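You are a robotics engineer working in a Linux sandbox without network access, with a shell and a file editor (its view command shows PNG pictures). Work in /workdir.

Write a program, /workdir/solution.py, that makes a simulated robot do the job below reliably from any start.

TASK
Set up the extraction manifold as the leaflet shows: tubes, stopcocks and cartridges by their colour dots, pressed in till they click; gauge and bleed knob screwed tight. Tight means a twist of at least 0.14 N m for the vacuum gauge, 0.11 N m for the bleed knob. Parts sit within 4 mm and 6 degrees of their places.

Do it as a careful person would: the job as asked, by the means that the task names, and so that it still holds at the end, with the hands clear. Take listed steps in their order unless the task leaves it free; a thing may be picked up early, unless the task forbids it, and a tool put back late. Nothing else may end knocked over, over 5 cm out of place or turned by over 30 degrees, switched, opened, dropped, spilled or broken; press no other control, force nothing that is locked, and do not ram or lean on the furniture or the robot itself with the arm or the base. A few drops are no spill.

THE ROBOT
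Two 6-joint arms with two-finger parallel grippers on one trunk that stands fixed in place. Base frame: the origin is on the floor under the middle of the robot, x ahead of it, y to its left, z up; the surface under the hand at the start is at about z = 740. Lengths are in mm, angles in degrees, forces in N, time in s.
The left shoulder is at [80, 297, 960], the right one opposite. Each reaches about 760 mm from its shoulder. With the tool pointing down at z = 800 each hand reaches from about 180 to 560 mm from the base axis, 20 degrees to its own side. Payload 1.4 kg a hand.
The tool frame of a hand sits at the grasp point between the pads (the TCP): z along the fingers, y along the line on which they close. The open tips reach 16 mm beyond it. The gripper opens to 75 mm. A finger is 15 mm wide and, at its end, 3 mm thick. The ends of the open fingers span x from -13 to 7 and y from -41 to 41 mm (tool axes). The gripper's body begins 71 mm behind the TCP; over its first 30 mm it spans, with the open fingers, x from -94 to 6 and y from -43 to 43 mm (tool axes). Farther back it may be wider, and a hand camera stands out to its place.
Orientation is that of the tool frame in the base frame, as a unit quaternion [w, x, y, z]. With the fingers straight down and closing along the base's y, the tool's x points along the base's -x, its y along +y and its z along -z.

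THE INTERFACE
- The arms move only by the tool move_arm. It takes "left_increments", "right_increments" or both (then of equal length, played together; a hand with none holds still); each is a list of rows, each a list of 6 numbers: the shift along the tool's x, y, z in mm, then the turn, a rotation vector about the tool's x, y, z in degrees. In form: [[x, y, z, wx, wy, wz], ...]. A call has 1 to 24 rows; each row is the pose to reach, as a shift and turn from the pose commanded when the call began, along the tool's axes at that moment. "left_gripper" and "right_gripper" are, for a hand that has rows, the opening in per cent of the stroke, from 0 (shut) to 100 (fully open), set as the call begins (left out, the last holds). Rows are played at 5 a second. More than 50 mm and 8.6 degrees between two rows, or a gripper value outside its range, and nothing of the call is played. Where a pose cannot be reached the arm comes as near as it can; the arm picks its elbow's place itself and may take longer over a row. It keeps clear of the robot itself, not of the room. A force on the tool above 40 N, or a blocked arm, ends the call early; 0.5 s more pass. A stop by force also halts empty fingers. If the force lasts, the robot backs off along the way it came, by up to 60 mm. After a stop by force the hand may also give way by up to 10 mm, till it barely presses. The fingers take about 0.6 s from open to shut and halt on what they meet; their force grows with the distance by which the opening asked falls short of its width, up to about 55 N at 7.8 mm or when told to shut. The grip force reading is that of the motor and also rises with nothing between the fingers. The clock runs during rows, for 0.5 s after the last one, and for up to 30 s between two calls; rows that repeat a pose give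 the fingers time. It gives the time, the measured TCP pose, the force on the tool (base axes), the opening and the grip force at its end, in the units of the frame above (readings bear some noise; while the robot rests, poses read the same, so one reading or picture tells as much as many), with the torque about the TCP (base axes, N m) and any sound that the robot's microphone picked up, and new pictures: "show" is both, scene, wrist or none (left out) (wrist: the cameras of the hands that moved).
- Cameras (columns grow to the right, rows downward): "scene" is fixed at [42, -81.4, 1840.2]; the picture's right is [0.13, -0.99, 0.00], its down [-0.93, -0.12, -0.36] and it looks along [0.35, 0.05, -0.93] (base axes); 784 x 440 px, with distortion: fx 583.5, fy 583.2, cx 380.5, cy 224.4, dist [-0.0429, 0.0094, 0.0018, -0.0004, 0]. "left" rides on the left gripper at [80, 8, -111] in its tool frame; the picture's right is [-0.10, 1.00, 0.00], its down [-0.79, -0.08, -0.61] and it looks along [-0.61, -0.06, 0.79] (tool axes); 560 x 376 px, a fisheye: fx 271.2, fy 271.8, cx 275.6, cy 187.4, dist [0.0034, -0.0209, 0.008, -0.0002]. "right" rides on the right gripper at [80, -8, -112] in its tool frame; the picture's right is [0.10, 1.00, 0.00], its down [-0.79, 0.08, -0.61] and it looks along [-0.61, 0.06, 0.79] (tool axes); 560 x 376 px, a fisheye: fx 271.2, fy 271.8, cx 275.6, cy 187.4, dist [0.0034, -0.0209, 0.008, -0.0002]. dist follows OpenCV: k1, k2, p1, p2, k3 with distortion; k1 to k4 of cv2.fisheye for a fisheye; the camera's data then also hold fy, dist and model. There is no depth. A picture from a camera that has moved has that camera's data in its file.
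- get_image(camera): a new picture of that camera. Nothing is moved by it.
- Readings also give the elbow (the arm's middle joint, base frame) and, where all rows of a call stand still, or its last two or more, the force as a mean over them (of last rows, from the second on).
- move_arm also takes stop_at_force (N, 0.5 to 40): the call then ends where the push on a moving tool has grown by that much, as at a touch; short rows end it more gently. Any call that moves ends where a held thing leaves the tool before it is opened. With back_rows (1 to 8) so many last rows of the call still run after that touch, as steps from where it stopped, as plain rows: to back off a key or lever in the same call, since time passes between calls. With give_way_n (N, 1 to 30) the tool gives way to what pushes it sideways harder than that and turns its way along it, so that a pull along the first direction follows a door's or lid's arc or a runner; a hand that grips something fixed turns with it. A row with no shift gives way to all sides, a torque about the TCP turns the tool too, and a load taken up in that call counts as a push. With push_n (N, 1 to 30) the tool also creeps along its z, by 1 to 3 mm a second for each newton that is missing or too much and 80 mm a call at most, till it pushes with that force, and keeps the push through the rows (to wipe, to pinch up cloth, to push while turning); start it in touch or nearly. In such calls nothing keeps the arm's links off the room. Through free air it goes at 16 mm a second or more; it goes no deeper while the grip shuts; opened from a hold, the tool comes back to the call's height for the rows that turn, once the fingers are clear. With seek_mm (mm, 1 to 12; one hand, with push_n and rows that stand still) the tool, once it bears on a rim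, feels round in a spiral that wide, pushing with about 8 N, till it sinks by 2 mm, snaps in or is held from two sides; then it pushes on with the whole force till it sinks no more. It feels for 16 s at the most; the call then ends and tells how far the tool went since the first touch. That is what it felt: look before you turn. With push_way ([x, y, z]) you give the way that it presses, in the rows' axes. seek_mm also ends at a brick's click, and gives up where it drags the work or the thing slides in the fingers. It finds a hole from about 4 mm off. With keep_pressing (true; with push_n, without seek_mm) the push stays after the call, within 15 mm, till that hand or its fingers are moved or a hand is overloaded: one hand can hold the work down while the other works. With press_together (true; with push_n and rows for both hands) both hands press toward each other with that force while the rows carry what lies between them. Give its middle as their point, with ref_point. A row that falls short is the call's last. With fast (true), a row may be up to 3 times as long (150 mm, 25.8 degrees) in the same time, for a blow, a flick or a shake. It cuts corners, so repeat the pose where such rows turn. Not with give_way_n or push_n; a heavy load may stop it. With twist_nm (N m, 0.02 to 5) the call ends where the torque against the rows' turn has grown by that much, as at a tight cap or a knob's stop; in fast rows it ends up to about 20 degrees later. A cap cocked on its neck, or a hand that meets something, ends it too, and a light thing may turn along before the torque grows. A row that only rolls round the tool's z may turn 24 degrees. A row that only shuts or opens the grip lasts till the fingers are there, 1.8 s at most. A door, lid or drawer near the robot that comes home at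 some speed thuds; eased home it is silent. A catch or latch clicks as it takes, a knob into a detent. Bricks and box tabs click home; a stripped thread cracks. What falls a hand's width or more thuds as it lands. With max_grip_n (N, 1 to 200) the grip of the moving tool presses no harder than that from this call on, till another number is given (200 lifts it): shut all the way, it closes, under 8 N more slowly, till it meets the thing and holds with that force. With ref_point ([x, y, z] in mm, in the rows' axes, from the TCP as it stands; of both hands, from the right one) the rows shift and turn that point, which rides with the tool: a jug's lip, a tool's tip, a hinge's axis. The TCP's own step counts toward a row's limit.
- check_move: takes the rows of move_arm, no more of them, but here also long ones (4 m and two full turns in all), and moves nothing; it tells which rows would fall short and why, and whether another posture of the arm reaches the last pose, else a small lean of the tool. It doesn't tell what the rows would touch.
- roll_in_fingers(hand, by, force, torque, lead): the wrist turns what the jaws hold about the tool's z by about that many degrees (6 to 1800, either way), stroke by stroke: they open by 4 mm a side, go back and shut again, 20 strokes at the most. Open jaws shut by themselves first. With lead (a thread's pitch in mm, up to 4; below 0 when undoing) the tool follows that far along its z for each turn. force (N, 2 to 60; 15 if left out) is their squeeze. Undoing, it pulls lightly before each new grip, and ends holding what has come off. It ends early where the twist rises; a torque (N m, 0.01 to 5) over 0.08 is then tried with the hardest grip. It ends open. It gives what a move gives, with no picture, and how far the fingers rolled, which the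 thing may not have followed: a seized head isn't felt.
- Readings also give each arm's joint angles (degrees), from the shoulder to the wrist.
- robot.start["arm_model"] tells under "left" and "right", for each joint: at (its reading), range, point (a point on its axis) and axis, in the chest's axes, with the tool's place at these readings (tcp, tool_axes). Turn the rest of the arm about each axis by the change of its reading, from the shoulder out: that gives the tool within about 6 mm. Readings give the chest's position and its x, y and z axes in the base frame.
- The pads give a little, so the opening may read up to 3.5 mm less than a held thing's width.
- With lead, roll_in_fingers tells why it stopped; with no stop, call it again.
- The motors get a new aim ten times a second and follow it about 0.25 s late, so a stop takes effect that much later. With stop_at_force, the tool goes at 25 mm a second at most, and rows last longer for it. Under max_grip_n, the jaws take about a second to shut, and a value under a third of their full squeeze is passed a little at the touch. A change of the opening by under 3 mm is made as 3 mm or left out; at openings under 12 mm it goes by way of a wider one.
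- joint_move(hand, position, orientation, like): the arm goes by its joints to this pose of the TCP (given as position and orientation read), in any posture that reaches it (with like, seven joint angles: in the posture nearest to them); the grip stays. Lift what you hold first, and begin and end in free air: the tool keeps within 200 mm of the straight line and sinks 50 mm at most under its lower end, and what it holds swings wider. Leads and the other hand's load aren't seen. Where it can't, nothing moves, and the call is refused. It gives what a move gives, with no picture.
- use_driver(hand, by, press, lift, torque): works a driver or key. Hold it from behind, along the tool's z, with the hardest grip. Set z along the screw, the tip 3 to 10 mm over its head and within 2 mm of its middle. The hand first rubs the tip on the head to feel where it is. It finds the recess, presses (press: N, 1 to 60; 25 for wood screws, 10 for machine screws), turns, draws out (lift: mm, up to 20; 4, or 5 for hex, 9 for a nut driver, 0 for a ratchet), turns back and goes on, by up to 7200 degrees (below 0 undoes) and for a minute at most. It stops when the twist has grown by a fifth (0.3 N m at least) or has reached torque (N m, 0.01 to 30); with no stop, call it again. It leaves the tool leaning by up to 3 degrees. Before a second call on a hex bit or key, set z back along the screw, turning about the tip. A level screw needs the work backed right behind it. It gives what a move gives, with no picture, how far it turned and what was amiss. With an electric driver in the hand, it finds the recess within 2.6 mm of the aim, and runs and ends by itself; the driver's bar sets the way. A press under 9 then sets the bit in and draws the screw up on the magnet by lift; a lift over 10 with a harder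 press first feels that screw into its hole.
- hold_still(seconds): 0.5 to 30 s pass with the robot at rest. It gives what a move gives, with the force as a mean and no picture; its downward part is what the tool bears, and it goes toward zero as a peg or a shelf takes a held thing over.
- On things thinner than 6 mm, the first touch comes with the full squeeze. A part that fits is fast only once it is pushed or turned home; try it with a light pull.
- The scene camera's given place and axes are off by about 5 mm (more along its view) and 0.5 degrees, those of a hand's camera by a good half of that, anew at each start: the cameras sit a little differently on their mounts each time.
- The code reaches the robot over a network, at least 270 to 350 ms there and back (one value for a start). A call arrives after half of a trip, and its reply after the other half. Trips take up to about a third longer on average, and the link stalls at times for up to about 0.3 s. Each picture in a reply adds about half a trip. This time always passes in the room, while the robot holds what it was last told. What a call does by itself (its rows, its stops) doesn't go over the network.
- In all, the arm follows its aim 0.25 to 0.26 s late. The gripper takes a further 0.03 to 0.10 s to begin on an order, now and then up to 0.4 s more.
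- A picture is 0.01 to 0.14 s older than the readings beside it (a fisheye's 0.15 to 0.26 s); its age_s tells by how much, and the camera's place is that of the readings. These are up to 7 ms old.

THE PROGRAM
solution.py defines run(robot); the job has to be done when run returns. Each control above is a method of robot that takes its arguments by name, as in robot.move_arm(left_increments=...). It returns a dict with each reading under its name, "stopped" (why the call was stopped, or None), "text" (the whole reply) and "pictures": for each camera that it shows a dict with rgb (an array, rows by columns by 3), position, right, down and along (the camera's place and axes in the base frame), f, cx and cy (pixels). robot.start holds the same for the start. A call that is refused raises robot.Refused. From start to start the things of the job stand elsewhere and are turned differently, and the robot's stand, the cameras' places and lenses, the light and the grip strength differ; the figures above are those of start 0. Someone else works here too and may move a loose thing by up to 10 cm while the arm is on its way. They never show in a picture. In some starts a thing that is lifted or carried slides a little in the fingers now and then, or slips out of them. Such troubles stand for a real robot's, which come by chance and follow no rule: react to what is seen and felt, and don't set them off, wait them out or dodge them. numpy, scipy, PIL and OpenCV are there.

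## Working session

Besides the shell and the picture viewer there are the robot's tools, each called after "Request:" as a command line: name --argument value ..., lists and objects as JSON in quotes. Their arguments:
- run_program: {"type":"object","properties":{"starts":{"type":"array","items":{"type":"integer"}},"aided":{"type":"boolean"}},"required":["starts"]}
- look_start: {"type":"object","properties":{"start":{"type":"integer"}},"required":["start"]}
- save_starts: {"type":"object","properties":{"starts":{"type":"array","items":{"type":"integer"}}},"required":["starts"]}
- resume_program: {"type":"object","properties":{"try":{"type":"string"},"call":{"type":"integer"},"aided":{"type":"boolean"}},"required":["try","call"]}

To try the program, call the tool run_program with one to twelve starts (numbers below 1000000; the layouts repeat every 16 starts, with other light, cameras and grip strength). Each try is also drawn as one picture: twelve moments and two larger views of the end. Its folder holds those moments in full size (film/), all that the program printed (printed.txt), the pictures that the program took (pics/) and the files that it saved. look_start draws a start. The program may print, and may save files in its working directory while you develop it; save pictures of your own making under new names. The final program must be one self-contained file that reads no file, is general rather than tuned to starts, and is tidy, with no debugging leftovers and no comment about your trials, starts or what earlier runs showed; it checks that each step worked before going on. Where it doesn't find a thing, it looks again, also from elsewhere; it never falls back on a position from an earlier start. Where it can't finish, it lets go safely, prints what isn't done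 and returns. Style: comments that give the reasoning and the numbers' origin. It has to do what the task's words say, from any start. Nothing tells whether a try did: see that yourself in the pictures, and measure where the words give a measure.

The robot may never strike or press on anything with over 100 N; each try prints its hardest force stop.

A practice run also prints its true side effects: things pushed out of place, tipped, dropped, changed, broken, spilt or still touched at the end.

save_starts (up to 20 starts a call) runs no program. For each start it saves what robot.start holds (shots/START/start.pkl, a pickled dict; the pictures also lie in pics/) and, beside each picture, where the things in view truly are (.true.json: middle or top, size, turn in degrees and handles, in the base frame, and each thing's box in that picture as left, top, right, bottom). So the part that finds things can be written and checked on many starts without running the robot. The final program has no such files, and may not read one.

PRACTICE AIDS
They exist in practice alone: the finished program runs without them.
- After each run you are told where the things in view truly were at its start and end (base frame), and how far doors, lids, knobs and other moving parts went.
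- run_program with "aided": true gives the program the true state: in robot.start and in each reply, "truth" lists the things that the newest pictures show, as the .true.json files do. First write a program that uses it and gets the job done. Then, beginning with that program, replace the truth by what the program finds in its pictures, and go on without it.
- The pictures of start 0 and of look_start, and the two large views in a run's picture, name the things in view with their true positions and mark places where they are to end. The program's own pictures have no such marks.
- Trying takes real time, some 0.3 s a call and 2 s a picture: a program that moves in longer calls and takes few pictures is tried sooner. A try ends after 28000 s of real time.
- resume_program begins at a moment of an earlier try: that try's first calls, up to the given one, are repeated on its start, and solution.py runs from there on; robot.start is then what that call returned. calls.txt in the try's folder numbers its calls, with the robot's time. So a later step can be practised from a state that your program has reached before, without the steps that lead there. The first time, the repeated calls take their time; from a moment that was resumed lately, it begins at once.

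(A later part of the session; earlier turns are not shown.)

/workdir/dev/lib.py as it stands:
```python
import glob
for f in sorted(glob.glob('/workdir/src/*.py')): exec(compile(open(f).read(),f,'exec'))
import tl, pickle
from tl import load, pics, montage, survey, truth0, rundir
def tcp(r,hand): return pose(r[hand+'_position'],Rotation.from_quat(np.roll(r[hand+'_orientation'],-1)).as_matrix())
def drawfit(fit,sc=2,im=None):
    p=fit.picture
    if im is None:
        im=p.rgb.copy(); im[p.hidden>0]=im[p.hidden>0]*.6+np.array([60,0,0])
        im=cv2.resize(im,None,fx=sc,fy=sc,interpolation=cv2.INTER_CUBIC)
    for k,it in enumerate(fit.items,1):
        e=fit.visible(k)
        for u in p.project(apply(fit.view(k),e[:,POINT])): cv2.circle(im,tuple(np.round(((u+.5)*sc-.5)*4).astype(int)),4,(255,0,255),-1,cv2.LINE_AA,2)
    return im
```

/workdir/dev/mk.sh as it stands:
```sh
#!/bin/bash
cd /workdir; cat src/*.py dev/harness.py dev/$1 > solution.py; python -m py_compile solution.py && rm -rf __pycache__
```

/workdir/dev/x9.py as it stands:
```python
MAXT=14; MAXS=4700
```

```bash
cd /workdir/dev; cat dry.py; (OMP_NUM_THREADS=1 timeout 500 python dry.py 0 > /tmp/d0.txt 2>&1 &) ; OMP_NUM_THREADS=1 timeout 500 python dry.py 3 > /tmp/d3.txt 2>&1; sleep 5; tail -n 15 /tmp/d0.txt /tmp/d3.txt
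```

```text
# offline dry run of the planner with a fake robot
from t10 import full
from lib import *
import sys,time,copy,traceback
np.set_printoptions(precision=0,suppress=True)
def world_of(s):
    o=full(s); w=World()
    for a,b in zip(w.things,o.things):
        a.paint(b.colour); a.pose=b.pose.copy()
        if b.seat is not None: a.seat=w.tray; a.depth=770-a.pose[2,3]
    if s==15: w.stand.pose=pose((0,-60,0))@w.stand.pose
    w.stocked=True; w.mark_borders(); return w
class FA(Arm):
    def __init__(s,hand,belief):
        s.hand,s.belief=hand,belief; s.load=s.hold=s.grasp=None; s.refuge=0; s.heard=''; s.gap=75; s.joints=PARKED.astype(float); s.read=s.aim=links(hand,s.joints)[6]; s.torque=np.zeros(3); s.n=0; s.rows=0; s.lag=0.
        s.mount=pose((80,0,-111))
    def play(s,rows,opening=None,**o):
        s.aim=s.aim@from_row(np.array(rows[-1],float)); s.sense(s.aim); s.n+=1; s.rows+=len(rows)
        if leeway(s.joints).min()<-1: OUT.append(f'LIMIT{leeway(s.joints).min():.0f}')
        if opening is not None: s.gap=opening or WIDTH[0]
        s.heard+='snap'; return True
    def view(s): return None
    def press(s,f): s.heard+='snap'
WIDTH=[0]; OUT=[]
class Dry(Job):
    def __init__(s,n):
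        s.world=world_of(n); s.belief=Belief(s.world); s.arms={h:FA(h,s.belief) for h in HANDS}; s.reasons={}
    def survey(s): pass
    def match(s,*a): return None,s.world.things
    def confirm(s,*a): pass
    def click_home(s,arm,site,hard): arm.line(raised(arm.place(),-3)); arm.load.done=True; return True
    def seize(s,arm,site,n):
        t=site.table; WIDTH[0]=t.width[n]; s.c=site.best(arm.hand,t.key[n])[0]
        OUT.append(f"{site.thing.kind[:3]}:{arm.hand[0]}{t.lean[n]:.0f}"+(f"t{t.tilt[n]:.0f}" if t.tilt[n] else '')+(f"h{t.height[n]:.0f}" if site.thing.kind in('cartridge','gauge','knob') else ''))
        Job.seize(s,arm,site,n)
    def put(s,arm,site):
        c=site.spin_for(arm.hand,arm.hold,arm.span)[0]+s.c
        OUT[-1]+=(f"({c:.0f})" if c>14 else '')+('' if site.seat in(s.world.tank,s.world.lid) or (site.seat is s.world.rack and abs(site.local[0,3]-PORTS[site.thing.colour])<1) else '>'+(site.seat.kind if site.seat else f'bench{site.at[:2,3]}^{site.at[2,2]:.0f}'))
        Job.put(s,arm,site)
    def lower(s,arm,T,step): arm.line(raised(T,4) if arm.load else T,step)
    def screw(s,t):
        w=s.world; hole=pose((*VALVE_HOLES[t.kind],BLOCK_TOP-THREADS[t.kind][1]))
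        h,f,a=best_stroke(Site(w,t,w.tank,hole)); OUT.append(f'screw:{h[0]}{a}@{np.degrees(np.arcsin(-f[2,0])):.0f}'); t.done=True; t.pose=w.tank.pose@hole
    def relocate(s,t,sites=()): t.astray=False
    def attempt(s,step,things):
        r=Job.attempt(s,step,things); OUT.append('|'); return r
_bd=best_drag
def best_drag(w,site):
    r=_bd(w,site); OUT.append('drag:'+(f"{r[0][0]}{'hook' if r[2] else 'pinch'}x{r[1][0,3]:.0f}L{np.degrees(np.arcsin(-r[1][2,0])):.0f}t{np.degrees(np.arcsin(r[1][2,1])):.0f}{r[3][:2]}" if r else 'NONE')); return r
import lib; lib.best_drag=best_drag
_fw=find_way
WAYS=[]
def find_way(hand,start,end,gap,solids,opening=None,load=None,harm=None):
    t=time.time(); w=_fw(hand,start,end,gap,solids,opening,load,harm)
    if harm:
        P=np.array([links(hand,a+(b-a)*s)[6] for a,b in zip(w,w[1:]) for s in np.linspace(0,1,15)]); z=np.array([apply(T,load[:,:3])[:,2].min()-BENCH for T in P]); WAYS.append((P,z))
        if VERB: OUT.append(f'<{len(w)-1}l z{z.max():.0f} {time.time()-t:.0f}s>')
    return w
VERB=1; lib.find_way=find_way
_ti=Trouble.__init__
def ti(s,m): OUT.append(f'!{m}!'); Exception.__init__(s,m)
Trouble.__init__=ti
if __name__=='__main__':
  for n in map(int,sys.argv[1:]):
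    OUT.clear(); t0=time.time(); j=Dry(n)
    try: j.assemble(); j.finish()
    except Exception: traceback.print_exc()
    print(n,' '.join(OUT)[:1500],f"[{time.time()-t0:.0f}s {sum(a.n for a in j.arms.values())} calls {sum(a.rows for a in j.arms.values())} rows]",flush=True)
==> /tmp/d0.txt <==
0 gau:r25h30 <2l z65 0s> screw:r100@40 kno:r25h22 <2l z62 0s> screw:r140@40 | rac:r20 <3l z160 1s> | tub:l40 <4l z155 3s> tub:r35 <3l z205 2s> tub:l35 <3l z155 1s> tub:l25 <4l z165 1s> tub:l15 <2l z180 4s> | car:l70h68(16)>tray <2l z70 0s> drag:rhookx0L25t0[-129.   18.] lid:r10 <2l z162 1s> | plu:r10 <2l z194 1s> sto:r30 <4l z194 1s> sto:r45 <2l z171 1s> sto:r20 <2l z194 1s> sto:l25 <4l z194 1s> sto:l20 <2l z170 1s> | car:l50h45 <3l z221 1s> car:l40h45 <3l z215 1s> car:l40h45 <2l z196 1s> car:l35h45 <2l z196 1s> car:l35h45 <1l z196 0s> | [34s 352 calls 2157 rows]

==> /tmp/d3.txt <==
3 gau:r45t-10h30(20) <5l z153 1s> screw:r100@40 kno:r25h22 <2l z62 0s> screw:r140@40 | rac:r-5>bench[ 430. -405.]^1 <2l z65 0s> rac:r25 <3l z148 0s> | tub:l35>rack <4l z154 3s> tub:r25 <4l z183 0s> tub:r50 <3l z263 1s> tub:l55 <3l z205 3s> tub:l35 <3l z295 2s> tub:l45 <3l z190 3s> | car:l-55h45(15)>tray <2l z82 0s> drag:rhookx0L25t0[-130.   11.] lid:r-20 <3l z162 1s> | plu:r20 <3l z194 1s> sto:l60 <4l z198 1s> sto:l50 <5l z194 1s> sto:l45 <3l z194 0s> sto:l40 <4l z194 1s> sto:l35 <3l z194 1s> | car:l60h45 <3l z221 1s> car:l55h45 <3l z212 1s> car:l50h45 <2l z196 1s> car:l45h45 <2l z196 1s> car:l45h45 <1l z196 0s> | [35s 398 calls 2410 rows]
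```

```bash
cd /workdir/dev; (OMP_NUM_THREADS=1 timeout 500 python mc.py gauge 3 9 > /tmp/d0.txt 2>&1 &) ; OMP_NUM_THREADS=1 timeout 500 python mc.py knob 3 5 > /tmp/d3.txt 2>&1; sleep 5; tail -n 15 /tmp/d0.txt /tmp/d3.txt | cut -c1-400
```

```text
==> /tmp/d0.txt <==

==> /tmp/d3.txt <==
ok  knob 5 0 [ 458. -337.] h-128 r400 kno:r50h22 screw:l40@0 2s
ok  knob 5 1 [ 456. -333.] h-2 r397 kno:r70t-30h22(26) screw:l40@0 6s
ok  knob 5 2 [ 473. -285.] h24 r413 kno:r70t-20h25(25) screw:l40@0 5s
SUM knob 0 3
```

```bash
cd /workdir; cat src/f_plan.py
```

```text
# ---------------------------------------------------------------- planning grips

# Round parts: the width between the pads, the width to open for, and places to hold them: the
# height in the part, how far beyond the TCP it lies (the tips end at 16), and a cost.
ROUND_GRIPS = {'tube': (16, 16, ((90, 7, 0), (93, 9, 1), (70, 5, 2), (88, 11, 3), (50, 11, 4))),
               'cartridge': (15.6, 21, ((45, 6, 0), (36, 8, 1), (70, 4, 4), (45, 11, 3), (58, 11, 4), (25, 11, 4),
                                        (45, 13, 6), (68, 13, 7))),
               'stopcock': (12, 12, ((29, 7, 0), (31, 11, 3))), 'plug': (11.4, 11.4, ((20, 9, 0), (21, 12, 3))),
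               'gauge': (42, 42, ((30, 4, 0), (30, 9, 1), (37, 4, 2), (34, 11, 3))),
               'knob': (26, 26, ((22, 8, 0), (25, 9, 1), (22, 11, 2), (18, 11, 3)))}
# The fingers open by twice the hand's usual miss on each side, at the least.
SLACK = 3.0
# Costs rank plans by their risk: an easy carry has about 7, and a stop on the way adds this much.
STOPOVER = 12.0


@functools.cache
def grips(kind):
    """All grips on a kind of thing, each with the tool's pose in the thing's frame.

    Grips that end in the same hold share their key: those that differ by a spin of a round thing,
    and those that are tilted against the lid's bar, which squares itself to the pads.
    """
    if kind == 'rack':
        rows = [(azimuth, lean, 0, 0, 97, 4, width, width + 8, 8 * (width > 6) + abs(lean - 15) / 30)
                for azimuth, width in ((90, 6), (270, 6), (0, 30), (180, 30)) for lean in range(-60, 76, 5)]
    elif kind == 'lid':
        rows = [(azimuth, lean, tilt, x, 32 + tip_drop(lean, 9) + 0.28 * abs(tilt), 9, 24, 34 - abs(tilt) / 2.5,
                 (x / 12) ** 2 + abs(lean) / 15 + abs(tilt))
                for azimuth in (0, 180) for lean in range(-20, 56, 5) for x in (0, -12, 12, -24, 24) for tilt in (0, -7, 7, -14, 14)]
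    else:
        width, span, places = ROUND_GRIPS[kind]
        # A stopcock has ten flats, and turns in the fingers unless two of them meet the pads.
        azimuths = range(0, 360, 9 if kind == 'stopcock' else 10)
        rows = [(azimuth, lean, tilt, 0, height, beyond, width, span + abs(tilt) / 3,
                 cost + min(abs(lean - 20) / 15, 4) + abs(tilt) / 4 + 3 * (kind == 'stopcock' and azimuth % 36 > 0))
                for lean in range(-180, 180, 5) for height, beyond, cost in places
                for tilt in (range(-30, 31, 10) if kind in VALVE_HOLES and abs(lean) < 75 else (0, -13, 13)[:1 + 2 * (beyond > 12)])
                for azimuth in azimuths]
    azimuth, lean, tilt, x, height, beyond, width, span, cost = np.array(rows, float).T
    axes = turn(2, azimuth) @ turn(0, tilt) @ turn(1, 180 - lean)
    key = np.arange(len(rows)) // (36 if kind in SPINNING else 5 if kind == 'lid' else 1)
    return SimpleNamespace(frame=pose(np.column_stack([x, 0 * x, height]), axes) @ pose(np.outer(-beyond, EZ)),
                           lean=lean, tilt=tilt, height=height, width=width, span=span, cost=cost, key=key)


def tip_drop(lean, beyond):
    """How far the tips' lowest corner is under a point on the tool's axis."""
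    return 7.5 * abs(np.sin(np.radians(lean))) + (16 - beyond) * np.cos(np.radians(lean))


def clearance(hand, joints, gap, solids, load=None, within=25.0):
    """How far the arm, and the balls of its load in the tool's frame, are from the solids."""
    frames = links(hand, joints)
    parts = [(frames[6], part) for part in (*hand_balls(hand, round(gap)), load) if part is not None]
    for T, part in parts + [(frames[k], part) for k, part in ARM_BALLS.items()]:
        gaps = solids.distance(apply(T, part[:, :3]), max(within, 0) + part[:, 3].max() + 1)
        within = min(within, (gaps - part[:, 3]).min())
    return within


def rough_clearance(hand, poses, gaps, solids):
    """The same for many tool poses at once, from the hand's corners alone."""
    corners = [(7.5, 2.7, 16), (-7, 2.7, 16), (7.5, 13, -24), (-39, 13, -24), (-23, 6.5, -4), (-58, 26, -47), (7.5, 26, -47)]
    fixed = [(x, y, z, 3) for x in (-94, -44, 6) for y in (-43, 0, 43) for z in (-62, -92) if x == -94 or y and z == -62]
    fixed = np.array(fixed + [(-OFFSET, 0, -180, 38), (84, -8 * SIDE[hand], -117, 26)])
    fingers = corners + np.outer(gaps / 2, EY)[:, None]
    points = np.concatenate([fingers, fingers * (1, -1, 1), np.tile(fixed[:, :3], (len(poses), 1, 1))], 1)
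    points = points @ poses[:, :3, :3].transpose(0, 2, 1) + poses[:, None, :3, 3]
    radii = np.r_[np.zeros(2 * len(corners)), fixed[:, 3]]
    return np.min([(solids.distance(points[:, some].reshape(-1, 3), 8 + radii[some].max()).reshape(len(poses), -1)
                    - radii[some]).min(1) for some in (radii < 5, radii > 5)], 0).clip(max=8)


def strain(joints):
    """A cost for postures near the joints' ends or with the elbow nearly straight."""
    twisted = np.abs(joints[..., 5]) + np.abs(joints[..., 4] - 90)
    return 4 * (np.maximum(0, 1 - leeway(joints) / 20) ** 2).sum(-1) + twisted / 60


def tightness(room):
    return 20 / (np.maximum(room, -1.9) + 2)


class Site:
    """A pose in which a thing is taken or put, and the grips that a hand can use there.

    The pose is given in the frame of the seat, if there is one; the thing sits `depth` deep in it.
    """

    def __init__(self, world, thing, seat, local, depth=0.0):
        self.thing, self.seat, self.local, self.depth = thing, seat, local, depth
        self.at, self.lift = self.place(), max(depth + 15, 30)
        self.others, self.own = world.obstacles([thing]), Solids(thing.solids(self.at))
        self.table, self.bad_luck, self.guesses, self.checked = grips(thing.kind), world.bad_luck, {}, {}

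    def place(self):
        return self.local if self.seat is None else self.seat.pose @ self.local

    def hover(self, frame):
        """The height over a grip from which the tips are well above the thing."""
        return max(self.lift, self.own.high[:, 2].max() + 14 - apply(self.at @ frame, (0, 0, 16))[2])

    def awkward(self, poses):
        return 8 * np.abs(poses[..., 2, 1]) + self.bad_luck(poses)

    def guess(self, hand):
        """A hopeful cost of each grip, from the joints and the hand's corners."""
        if hand not in self.guesses:
            _, slope, rise = (self.at[2, :3] @ self.table.frame[:, :3, :3]).T
            may_tilt = self.thing.kind != 'lid' or self.at[2, 2] < 0.997
            some = np.flatnonzero((rise < -0.25) & (np.abs(slope) < 0.52) & (may_tilt | (self.table.tilt == 0)))
            poses = self.at @ self.table.frame[some]
            low, high = posture(hand, poses), posture(hand, raised(poses, self.lift))
            able = np.minimum(leeway(low), leeway(high)).min(1) > 3
            some, costs = some[able], np.full(len(slope), np.inf)
            if len(some):
                room = rough_clearance(hand, poses[able], self.table.span[some] + 2 * SLACK, self.others)
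                costs[some] = (np.where(room > 0.8, tightness(room), np.inf) + strain(low[able]) + strain(high[able]) / 2
                               + self.awkward(poses[able]) + self.table.cost[some] / 2)
            self.guesses[hand] = costs.reshape(self.table.key[-1] + 1, -1)
        return self.guesses[hand]

    def cost(self, hand, frame, gap, least=0.8):
        """The cost of the open hand's way straight down to a grip; endless if it has less room than asked."""
        heights = [height for height in (0, 8, 18, 30, 50, 75, 100) if height < self.hover(frame) - 4]
        way = posture(hand, pose(np.outer(heights + [self.hover(frame)], EZ)) @ self.at @ frame)
        room = 8.0 if leeway(way).min() > 1.5 + least else -np.inf
        for joints in way:
            if room < least or clearance(hand, joints, gap, self.own, within=2) < least:
                return np.inf
            room = clearance(hand, joints, gap, self.others, within=room)
        cost = tightness(room) + strain(way[0]) + strain(way[-1]) / 2 + self.awkward(self.at @ frame)
        if self.seat is None:
            eye = apply(links(hand, way[-1])[6], camera_place(hand))
            cost += 3 * screened((self.own.low.min(0) + self.own.high.max(0))[None] / 2, eye, self.others, -2, 25)[0]
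        return cost if room >= least else np.inf

    def best(self, hand, key):
        """The cost and number of the best grip with this key."""
        if (hand, key) not in self.checked:
            guesses, best = self.guess(hand)[key], (np.inf, 0)
            for k in np.argsort(guesses)[:8]:
                if guesses[k] < best[0] - 0.5:
                    number = key * len(guesses) + k
                    cost = self.cost(hand, self.table.frame[number], self.table.span[number] + 2 * SLACK)
                    best = min(best, (cost + self.table.cost[number] / 2, number))
            self.checked[hand, key] = best
        return self.checked[hand, key]

    def opening(self, hand, frame, span):
        """As wide as the fingers can open here without coming much nearer to anything."""
        narrow = self.cost(hand, frame, span + 2 * SLACK, -1.5)
        wider = [span + 2 * slack for slack in (8, 6, 4.5)]
        return next((gap for gap in wider if self.cost(hand, frame, gap, -1.5) < narrow + 0.7), span + 2 * SLACK)

    def spin_for(self, hand, hold, span):
        """The cost and the spin of the best way to put the thing here as it now lies in the hand."""
        spins = spun(2, np.arange(0, 360 if self.thing.kind in SPINNING else 1, 5.0))
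        poses = self.at @ spins @ inverse(hold)
        joints, gap, best = posture(hand, poses), span + 2 * SLACK, (np.inf, 0)
        guesses = (tightness(rough_clearance(hand, poses, np.full(len(poses), gap), self.others)) + 1.5 * strain(joints)
                   + self.awkward(poses) + np.where(leeway(joints).min(1) > 0, 0, np.inf))
        for k in np.argsort(guesses):
            if guesses[k] < best[0] - 0.3:
                best = min(best, (self.cost(hand, spins[k] @ inverse(hold), gap, -1.5), k))
        return best[0], spins[best[1]]


def transfer(start, end):
    """The best way to carry a thing from one site to another in one grip: cost, hand, grip's number."""
    guesses = np.array([start.guess(hand).min(1) + end.guess(hand).min(1) for hand in HANDS])
    best = np.inf, HANDS[0], 0
    for count, cell in enumerate(np.argsort(guesses, axis=None)[:120]):
        # The longer the search has gone on, the more a grip must promise to be worth a check.
        if guesses.flat[cell] >= best[0] - count / 8:
            break
        hand, key = HANDS[cell // guesses.shape[1]], cell % guesses.shape[1]
        cost, number = start.best(hand, key)
        if cost < best[0]:
            best = min(best, (cost + end.best(hand, key)[0], hand, number))
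    return best


def rough_grip(site):
    """Any pinch at all of a small thing that no proper grip reaches: hand, tool's pose in the thing, opening."""
    solids, ranked = site.thing.solids(site.at), []
    azimuth, lean, tilt, aside, beyond = np.array(list(itertools.product(
        range(0, 360, 10), range(-45, 76, 8), range(-40, 41, 10), (0, -4, 4), (5, 9, 13))), float).T
    axes, middle = turn(2, azimuth) @ turn(0, tilt) @ turn(1, 180 - lean), solids[0][0][:3, 3]
    reach = axes[:, :, 1] @ (skin(solids)[:, :3] - middle).T
    gaps = np.minimum(np.ptp(reach, axis=1) + 2 * SLACK, STROKE)
    poses = pose(middle) @ pose(axes=axes) @ pose(np.column_stack([aside, (reach.min(1) + reach.max(1)) / 2, -beyond]))
    # Closing pads turn a thing square to themselves, unless they meet it nearly end on.
    costs = 12 * (axes[:, :, 1] @ site.at[:3, 2]) ** 2 + np.abs(aside) + beyond ** 2 / 20 + site.awkward(poses)
    for hand in HANDS:
        joints = posture(hand, poses)
        some = np.flatnonzero(np.minimum(leeway(joints), leeway(posture(hand, raised(poses, site.lift)))).min(1) > 2)
        room = rough_clearance(hand, poses[some], gaps[some], site.others) if len(some) else np.zeros(0)
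        ranked += [(cost, hand, k) for cost, k, free in zip(costs[some] + tightness(room) + strain(joints[some]), some, room) if free > 0]
    for _, hand, k in sorted(ranked)[:1500]:
        if np.isfinite(site.cost(hand, inverse(site.at) @ poses[k], gaps[k], 0)):
            return hand, inverse(site.at) @ poses[k], gaps[k]
    raise Impasse(f'no hand gets at the {site.thing.name}')


def best_stroke(site):
    """The grip from which a hand turns a valve part farthest: hand, tool's pose in the part, angle."""
    table, ranked = site.table, []
    usable = (table.lean % 10 == 0) & (np.abs(table.lean - 15) < 50) & (table.tilt == 0)
    for hand, key in itertools.product(HANDS, np.unique(table.key[usable & np.isin(table.height, (25, 30))])):
        costs, frames = site.guess(hand)[key].copy(), table.frame[table.key == key]
        gap = table.span[table.key == key][0] + 2 * SLACK
        for k in np.flatnonzero(np.isfinite(costs)):
            if clearance(hand, posture(hand, site.at @ frames[k]), gap, site.others, within=5) < 3.5:
                costs[k] = np.inf
        for k in np.flatnonzero(np.isfinite(costs)):
            worst = np.maximum.accumulate(costs[k - np.arange(15)])
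            # Gripping and letting go take as long as turning by 60 degrees and back.
            merits = 100 * np.arange(15) / (np.arange(15) + 6) - 1.5 * worst - 20 * frames[k][2, 0] ** 2
            ranked.append((merits.max(), hand, frames[k], gap, 10 * merits.argmax()))
    for _, hand, frame_, gap, angle in sorted(ranked, key=lambda entry: -entry[0]):
        if angle >= 20 and np.isfinite([site.cost(hand, spun(2, -a) @ frame_, gap) for a in (0, angle)]).all():
            return hand, frame_, angle
    raise Trouble(f'no hand can turn the {site.thing.name}')


# ---------------------------------------------------------------- planning ways

# All joints but the first, with the hand drawn in and high over everything on the bench.
TUCKED = (5, 100, 55, 90, 0)


def cheapest_chain(costs, true_cost, rounds):
    """The cheapest chain from node 0 to node 1. The costs are hopes: only promising legs are checked."""
    checked = set()
    for _ in range(rounds):
        before = dijkstra(costs, indices=1, return_predecessors=True)[1]
        if before[0] < 0:
            break
        chain = [0]
        while chain[-1] != 1:
            chain.append(before[chain[-1]])
        fresh = [leg for leg in zip(chain, chain[1:]) if leg not in checked]
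        if not fresh:
            return chain
        for leg in fresh:
            checked.add(leg)
            costs[leg] = costs[leg[::-1]] = true_cost(*leg)
            if np.isinf(costs[leg]):
                break
    return None


def bench_room(world, thing):
    """A function that tells how far points of the bench are from other things and from its edges."""
    cells = np.stack(np.meshgrid(np.arange(*AREA[0], 4.0), np.arange(*AREA[1], 4.0), BENCH, indexing='ij'), -1)[:, :, 0]
    solids = Solids([s for t in world.placed([thing]) for s in t.solids()])
    room = np.min([solids.distance(cells.reshape(-1, 3) + height * EZ, 70) for height in (5, 25)], 0)
    # The bench is known to reach a little beyond where things stood on it.
    inside = np.minimum(cells[..., :2] - world.borders[0], world.borders[1] - cells[..., :2]).min(-1)
    room = np.minimum(room.reshape(cells.shape[:2]), np.minimum(inside + 40, cells[..., 0] - 195))

    def lookup(points):
        index = np.clip(np.rint((points[..., :2] - cells[0, 0, :2]) / 4).astype(int), 0, np.array(room.shape) - 1)
        return room[index[..., 0], index[..., 1]]

    return lookup


def footprint(thing, at):
    points = skin(thing.solids(at))[:, :2]
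    return points[np.unique(np.rint(points / 12), axis=0, return_index=True)[1]]


def free_holes(world, thing):
    """Sites in the holes of the tray, and for a tube of the rack, in which nothing stands."""
    rows = {'tube': ('tube', 'cartridge'), 'cartridge': ('tube', 'cartridge'), 'stopcock': ('stopcock',), 'plug': ('stopcock',)}
    holes = [(world.tray, (x, *TRAY_ROWS[row][:2]), TRAY_TOP) for row in rows.get(thing.kind, ())
             for x in TRAY_X[:5 + (row == 'stopcock')]]
    holes += [(world.rack, (x, 0, 4), RACK_TOP) for x in PORTS.values() if thing.kind == 'tube']
    taken = np.array([t.pose[:3, 3] for t in world.placed()])
    return [Site(world, thing, seat, spun(2, angle, place), rim - place[2]) for seat, place, rim in holes
            if np.linalg.norm(taken - apply(seat.pose, place), axis=1).min() > 10
            for angle in ([0] if thing.kind in SPINNING else range(0, 360, 90))]


def free_spots(world, thing):
    """Sites on the open bench: handy for the one arm, for the other, for both, and near the thing."""
    room, sites = bench_room(world, thing), []
    spots = np.stack(np.meshgrid(np.arange(220, 600, 15.0), np.arange(-600, 600, 15.0), BENCH), -1).reshape(-1, 3)
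    awkward = [np.abs(np.linalg.norm((spots - shoulder(hand))[:, :2], axis=1) - 360) for hand in HANDS]
    wishes = awkward + [2 * np.maximum(*awkward), np.minimum(*awkward) + np.linalg.norm(spots - thing.pose[:3, 3], axis=1)]
    for rest in RESTS.get(thing.kind, [pose()])[:2]:
        for angle in [0] if thing.kind in SPINNING and rest[2, 2] > 0.9 else range(0, 360, 30):
            free = room(spots[:, None, :2] + footprint(thing, spun(2, angle) @ rest)).min(1)
            for k in {np.argmin(wish + np.abs(spots[:, 1]) / 10 + 3000 / np.maximum(free, 0.1)) for wish in wishes}:
                if free[k] > 12:
                    sites.append(Site(world, thing, None, spun(2, angle, spots[k]) @ rest))
    return sites


def route(world, start, goals):
    """The first leg of the best chain of carries to one of the goals: hand, grip's number, site."""
    legs = {}

    def true_cost(a, b):
        if b != 1 and (a, b) not in legs:
            legs[a, b] = transfer(sites[a], sites[b])
        return 1 if b == 1 else legs[a, b][0] + STOPOVER

    # Node 1 stands for all goals. Stopovers are only looked at if no single carry is good enough.
    for stopovers in (False, True):
        sites = [start, start] + goals
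        if stopovers:
            sites += free_holes(world, start.thing) + (free_spots(world, start.thing) if start.seat is None else [])
        guesses = np.array([np.concatenate([site.guess(hand).min(1) for hand in HANDS]) for site in sites])
        costs = np.array([(guesses + row).min(1) for row in guesses]) + STOPOVER
        costs[1] = costs[:, 1] = [1 if site in goals else np.inf for site in sites]
        chain = cheapest_chain(costs, true_cost, 40)
        if chain and (stopovers or legs[0, chain[1]][0] < STOPOVER + 10):
            return *legs[0, chain[1]][1:], sites[chain[1]]
    return None


def drag_grips():
    """Ways to pull the lid along the bench: the tool's pose in the lid, whether it hooks, a cost."""
    for azimuth, x, lean, tilt in itertools.product((0, 180), (0, -45, 45, -95, 95), range(-20, 51, 10), (0, -12, 12, -22, 22)):
        axes = turn(2, azimuth) @ turn(0, tilt) @ turn(1, 180 - lean)
        place = x, 0, 31.5 + tip_drop(lean, 9) + 0.28 * abs(tilt)
        yield pose(place, axes) @ pose((0, 0, -9)), False, abs(x) / 30 + abs(lean) / 15 + abs(tilt) / 2
    # Open fingers hook behind the bar with the corners on the camera's side, which reaches farthest.
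    for azimuth, x, lean in itertools.product((90, -90), (0, -20, 20), range(0, 56, 5)):
        corner = x, np.sign(azimuth) * (17 + 9 * np.tan(np.radians(lean))), 33
        yield tool_pose(corner, azimuth, lean) @ pose((-7.5, 0, -16)), True, 1 + abs(x) / 10 + (lean / 16) ** 2


def best_drag(world, site):
    """A straight pull that brings the lid nearest to easy reach: hand, tool's pose in it, hook, shift."""
    room, foot = bench_room(world, site.thing), footprint(site.thing, site.at)
    least = min(10, room(foot).min() - 3)
    grid = np.stack(np.meshgrid(*[np.arange(-30, 31)] * 2, 0, indexing='ij'), -1)[:, :, 0]
    shifts = 10 * grid @ site.at[:3, :3].T
    free = room(shifts[:, :, None, :2] + foot).min(2) > least
    radius = np.min([np.linalg.norm((site.at[:3, 3] + shifts - shoulder(hand))[..., :2], axis=2) for hand in HANDS], 0)
    # What is left to do from each place; a place that only leads on to a good one counts as good too.
    left = np.where(free, np.maximum(radius - 420, 0), np.inf)
    for size in [(1, 3), (3, 1)] * 40:
        left = np.where(free, np.minimum(left, minimum_filter(left, size) + 2), np.inf)
    rays = np.arange(1, 26)[:, None] * spokes(24)[:, None]
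    cells = tuple(np.rint(rays[..., k] + 30).astype(int) for k in (0, 1))
    shifts, gains, ranked = 10 * rays @ site.at[:3, :3].T, left[30, 30] - left[cells], []
    for hand, (frame_, hook, cost) in itertools.product(HANDS, drag_grips()):
        gap = 60 if hook else 32
        if leeway(posture(hand, site.at @ frame_)).min() > 3 and np.isfinite(site.cost(hand, frame_, gap, 0.5)):
            joints = posture(hand, pose(shifts) @ site.at @ frame_)
            able = free[cells] & (leeway(joints).min(2) > 3)
            if hook:
                able &= unit(rays) @ unit(frame_[:3, 0] * (1, 1, 0)) > 0.95
            # A pull that misses the lid's middle tends to turn it.
            lever = np.abs(np.cross(frame_[:3, 3], unit(rays))[..., 2])
            merits = np.where(np.logical_and.accumulate(able, 1), gains, -np.inf)
            for ray, k in enumerate(merits.argmax(1)):
                if merits[ray, k] > 3:
                    ranked.append((merits[ray, k] - 5 * cost - lever[ray, k] / 3, hand, frame_, hook, gap, shifts[ray, k]))
    for _, hand, frame_, hook, gap, shift in sorted(ranked, key=lambda entry: -entry[0]):
        way = posture(hand, pose(np.outer(np.linspace(0, 1, 12), shift)) @ site.at @ frame_)
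        if all(clearance(hand, joints, gap, site.others, within=4) > 3 for joints in way):
            return hand, frame_, hook, shift
    return None


def sweep(hand, start, end):
    """About how far the hand's outermost points go, and how far it turns, between two postures."""
    tools = [links(hand, start + (end - start) * share)[6] for share in np.linspace(0, 1, 5)]
    corners = np.array([apply(T, [(0, 0, 16), (100, 0, -120), (-90, 0, -70)]) for T in tools])
    return (4 * np.linalg.norm(np.diff(corners, axis=0), axis=2).max(),
            4 * max(apart(A, B)[1] for A, B in zip(tools, tools[1:])))


def harm_of_a_fall(world, thing, hold):
    """A function of tool poses: how bad it is if the thing falls there. Worst is high up or over the tank."""
    large = [t for t in world.placed([world.leaflet]) if t.kind not in RESTS or t.seat]
    T, half, _ = block((-118, 118), (-45, 45), (0, TANK_RIM))
    solids = Solids(FURNITURE[:2] + [s for t in large for s in t.solids()] + [(world.tank.pose @ T, half, 0)])
    cells = np.moveaxis(np.mgrid[0:1000:8, -1000:1000:8], 0, -1)
    heights = maximum_filter(solids.top(cells) - BENCH, 7 if thing.kind in RESTS else 3)
    own = Solids(thing.solids(pose()))
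    corners = apply(hold, list(itertools.product(*zip(own.low.min(0), own.high.max(0)))))

    def harm(poses):
        points = corners @ np.swapaxes(poses[..., :3, :3], -1, -2) + poses[..., None, :3, 3]
        index = np.clip(np.rint((points[..., :2] - cells[0, 0]) / 8).astype(int), 0, np.array(heights.shape) - 1)
        return 1.5 * ((points[..., 2].min(-1) - BENCH) / 100) ** 2 + heights[index[..., 0], index[..., 1]].max(-1) / 25

    return harm


def find_way(hand, start, end, gap, solids, opening=None, load=None, harm=None):
    """Postures that lead from one to the other in straight joint moves, clear of the solids.

    The shortest chain through a few postures above both ends is tried; a leg that comes too near
    to something is struck out. The margin shrinks toward the ends, to what they have themselves.
    The fingers take their new opening as the last leg begins. A load goes low over the open bench
    where it can, as a person would carry glassware.
    """
    def room(joints, gaps):
        return min(clearance(hand, joints, some, solids, load, 50) for some in gaps)

    def spare(joints, gaps):
        place = links(hand, joints)[6][:3, 3]
        return room(joints, gaps) - min(margin, *[own - 1 + growth * np.linalg.norm(place - T[:3, 3]) for T, own in ends])

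    def true_cost(a, b):
        length, share = sweep(hand, vias[a], vias[b])[0] + 1, 0.0
        while share < 1:
            gaps = [gap] if b != 1 or opening is None else [opening] + [gap] * bool(share * length < 60)
            free = spare(vias[a] + (vias[b] - vias[a]) * share, gaps)
            if free < 0:
                return np.inf
            share += max(free, 5) / length
        return costs[a, b]

    ends = [(links(hand, joints)[6], room(joints, [some])) for joints, some in ((start, gap), (end, opening or gap))]
    high, low = [np.r_[joints[0], TUCKED] for joints in (start, end)], []
    for (T, _), height, back in itertools.product(ends, (35, 70, 120, 180, 250), (0, 0.6, 1.5)):
        inward = unit((shoulder(hand) - T[:3, 3]) * (1, 1, 0))
        high.append(posture(hand, pose(height * (EZ + back * inward)) @ T))
    lowest, highest = sorted(T[2, 3] + 15 for T, _ in ends)
    for share, level, radius in itertools.product((0, 0.5, 1), (lowest, highest + 10), (80, 170)) if harm else ():
        T = links(hand, start + (end - start) * share)[6]
        low += list(posture(hand, pose(radius * spokes(8, share) + (level - T[2, 3]) * EZ) @ T))
    random = np.random.default_rng(0)
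    for nodes, margin, growth, extra in [(high + low, 22, 0.12, 0)] * bool(low) + [(high, 22, 0.12, 0), (high, 12, 0.12, 1), (high, 5, 0.02, 2)]:
        vias = np.vstack([nodes] + [nodes + random.normal(0, (6, 6, 6, 15, 15, 25), np.shape(nodes)) for _ in range(extra)])
        vias = np.vstack([start, end] + [via for via in np.clip(vias, LIMITS[:, 0] + 4, LIMITS[:, 1] - 4) if spare(via, [gap]) > 0])
        costs = np.linalg.norm((vias[:, None] - vias) * (8, 8, 7, 4, 3, 2), axis=2) + 30
        if harm:
            poses = links(hand, np.moveaxis(np.linspace(vias[:, None], vias[None], 9), -1, 0))[6]
            harms = harm(poses)
            costs += 100 + (np.linalg.norm(np.diff(poses[..., :3, 3], axis=0), axis=-1) * (harms[1:] + harms[:-1]) / 2).sum(0)
        chain = cheapest_chain(costs, true_cost, 400)
        if chain:
            return vias[chain]
    raise Trouble('there is no free way for the arm')
```

```bash
sleep 20; cat /tmp/d0.txt | cut -c1-400; cd /workdir/dev; echo "MAXT=14; MAXS=5400" > x9.py; ./mk.sh x9.py; cd ..; rm -rf src_026; cp -r src src_026; wc -l solution.py; df -h /workdir | tail -1
```

```text
2562 solution.py
/dev/vda        252G  5.2G   76G   7% /
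```

```bash
cd /workdir/dev; ps aux | grep mc.py | head; cat /tmp/d0.txt; cat mc.py
```

```text
agent     6534  0.0  0.0   7696  3264 ?        S    02:41   0:00 timeout 500 python mc.py gauge 3 9
agent     6599  0.0  0.0   4320  2656 ?        S    02:42   0:00 grep mc.py
# mc.py kind reps [layouts]: dry planner on displaced things
from dry import *
import dry
dry.VERB=0
def stage(j,kind):
    w=j.world; T=w.tank.pose; order=['gauge','knob','rack','tube','cartridge','lid']; k=order.index({'tray':'tube'}.get(kind,kind))
    for t in (w.gauge,w.knob)[:k]: t.pose=T@pose((*VALVE_HOLES[t.kind],BLOCK_TOP-8)); t.seat=w.tank; t.done=True
    if k>2: w.rack.pose=raised(T,TANK_FLOOR); w.rack.done=True
    if k>3:
        for t in w.parts['tube']: t.pose=w.rack.pose@pose((PORTS[t.colour],0,4)); t.seat=w.rack; t.done=True
    if k>4:
        for t in w.parts['cartridge']:
            if t.seat is None: s=free_holes(w,t)[0]; t.pose=s.at; t.seat=s.seat
def case(n,kind,rep):
    rng=np.random.default_rng(100*n+rep); j=Dry(n); w=j.world; stage(j,kind)
    t=[t for t in w.parts[kind] if t.seat is None][0] if kind=='cartridge' else getattr(w,kind)
    others=Solids([s for o in w.placed([t]+w.riders(t)) for s in o.solids()]); mid=apply(t.pose,(0,0,41 if kind=='cartridge' else 0))*(1,1,0)+BENCH*EZ
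    for _ in range(300):
        p=mid+turn(2,rng.uniform(0,360))@EX*rng.uniform(40,100)
        T=spun(2,rng.uniform(0,360),p)@RESTS[kind][1] if kind in VALVE_HOLES else spun(2,rng.uniform(-10,10),p)@pose(-mid)@t.pose
        if others.distance(skin(t.solids(T))[:,:3],10).min()>(2 if kind in RESTS else 8) and skin(t.solids(T))[:,0].min()>178: break
    w.put(t,T); return j,t,p
if __name__=='__main__':
  kind=sys.argv[1]; bad=tot=0
  for n in list(map(int,sys.argv[3:])) or range(16):
    for rep in range(int(sys.argv[2])):
        j,t,p=case(n,kind,rep); w=j.world; OUT.clear(); t0=time.time(); h=heading(t.pose[:,2 if kind in RESTS else 0])
        try:
            if kind in VALVE_HOLES: j.fit_valve(t)
            elif kind=='cartridge': j.bring(t,lambda: [] if t.seat else free_holes(w,t))
            elif kind=='tray':
                j.assemble(); assert not j.reasons
            else: j.fit_into_tank(t,TANK_FLOOR if kind=='rack' else LID_HEIGHT)
            ok=True
        except (Trouble,AssertionError): ok=False
        tot+=1; bad+=not ok
        print('ok ' if ok else 'BAD',kind,n,rep,p[:2],f'h{h:.0f}','r%.0f'%min(np.hypot(*(p-shoulder(h))[:2]) for h in HANDS),' '.join(OUT)[-200:],f'{time.time()-t0:.0f}s',flush=True)
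  print('SUM',kind,bad,tot)
```

```bash
sleep 90; cat /tmp/d0.txt | cut -c1-400; pkill -f mc.py
```

```text
BAD gauge 9 0 [ 683. -184.] h-33 r633 ngers missed the gauge! !the fingers missed the gauge! !the fingers missed the gauge! !the fingers missed the gauge! !the fingers missed the gauge! !gave up on the gauge: the fingers missed the gauge! 53s
BAD gauge 9 1 [ 653. -226.] h111 r597 ngers missed the gauge! !the fingers missed the gauge! !the fingers missed the gauge! !the fingers missed the gauge! !the fingers missed the gauge! !gave up on the gauge: the fingers missed the gauge! 54s
ok  gauge 9 2 [668. -95.] h-73 r642 gau:r-55t-20h34(25) screw:r100@40 6s
SUM gauge 2 3
```

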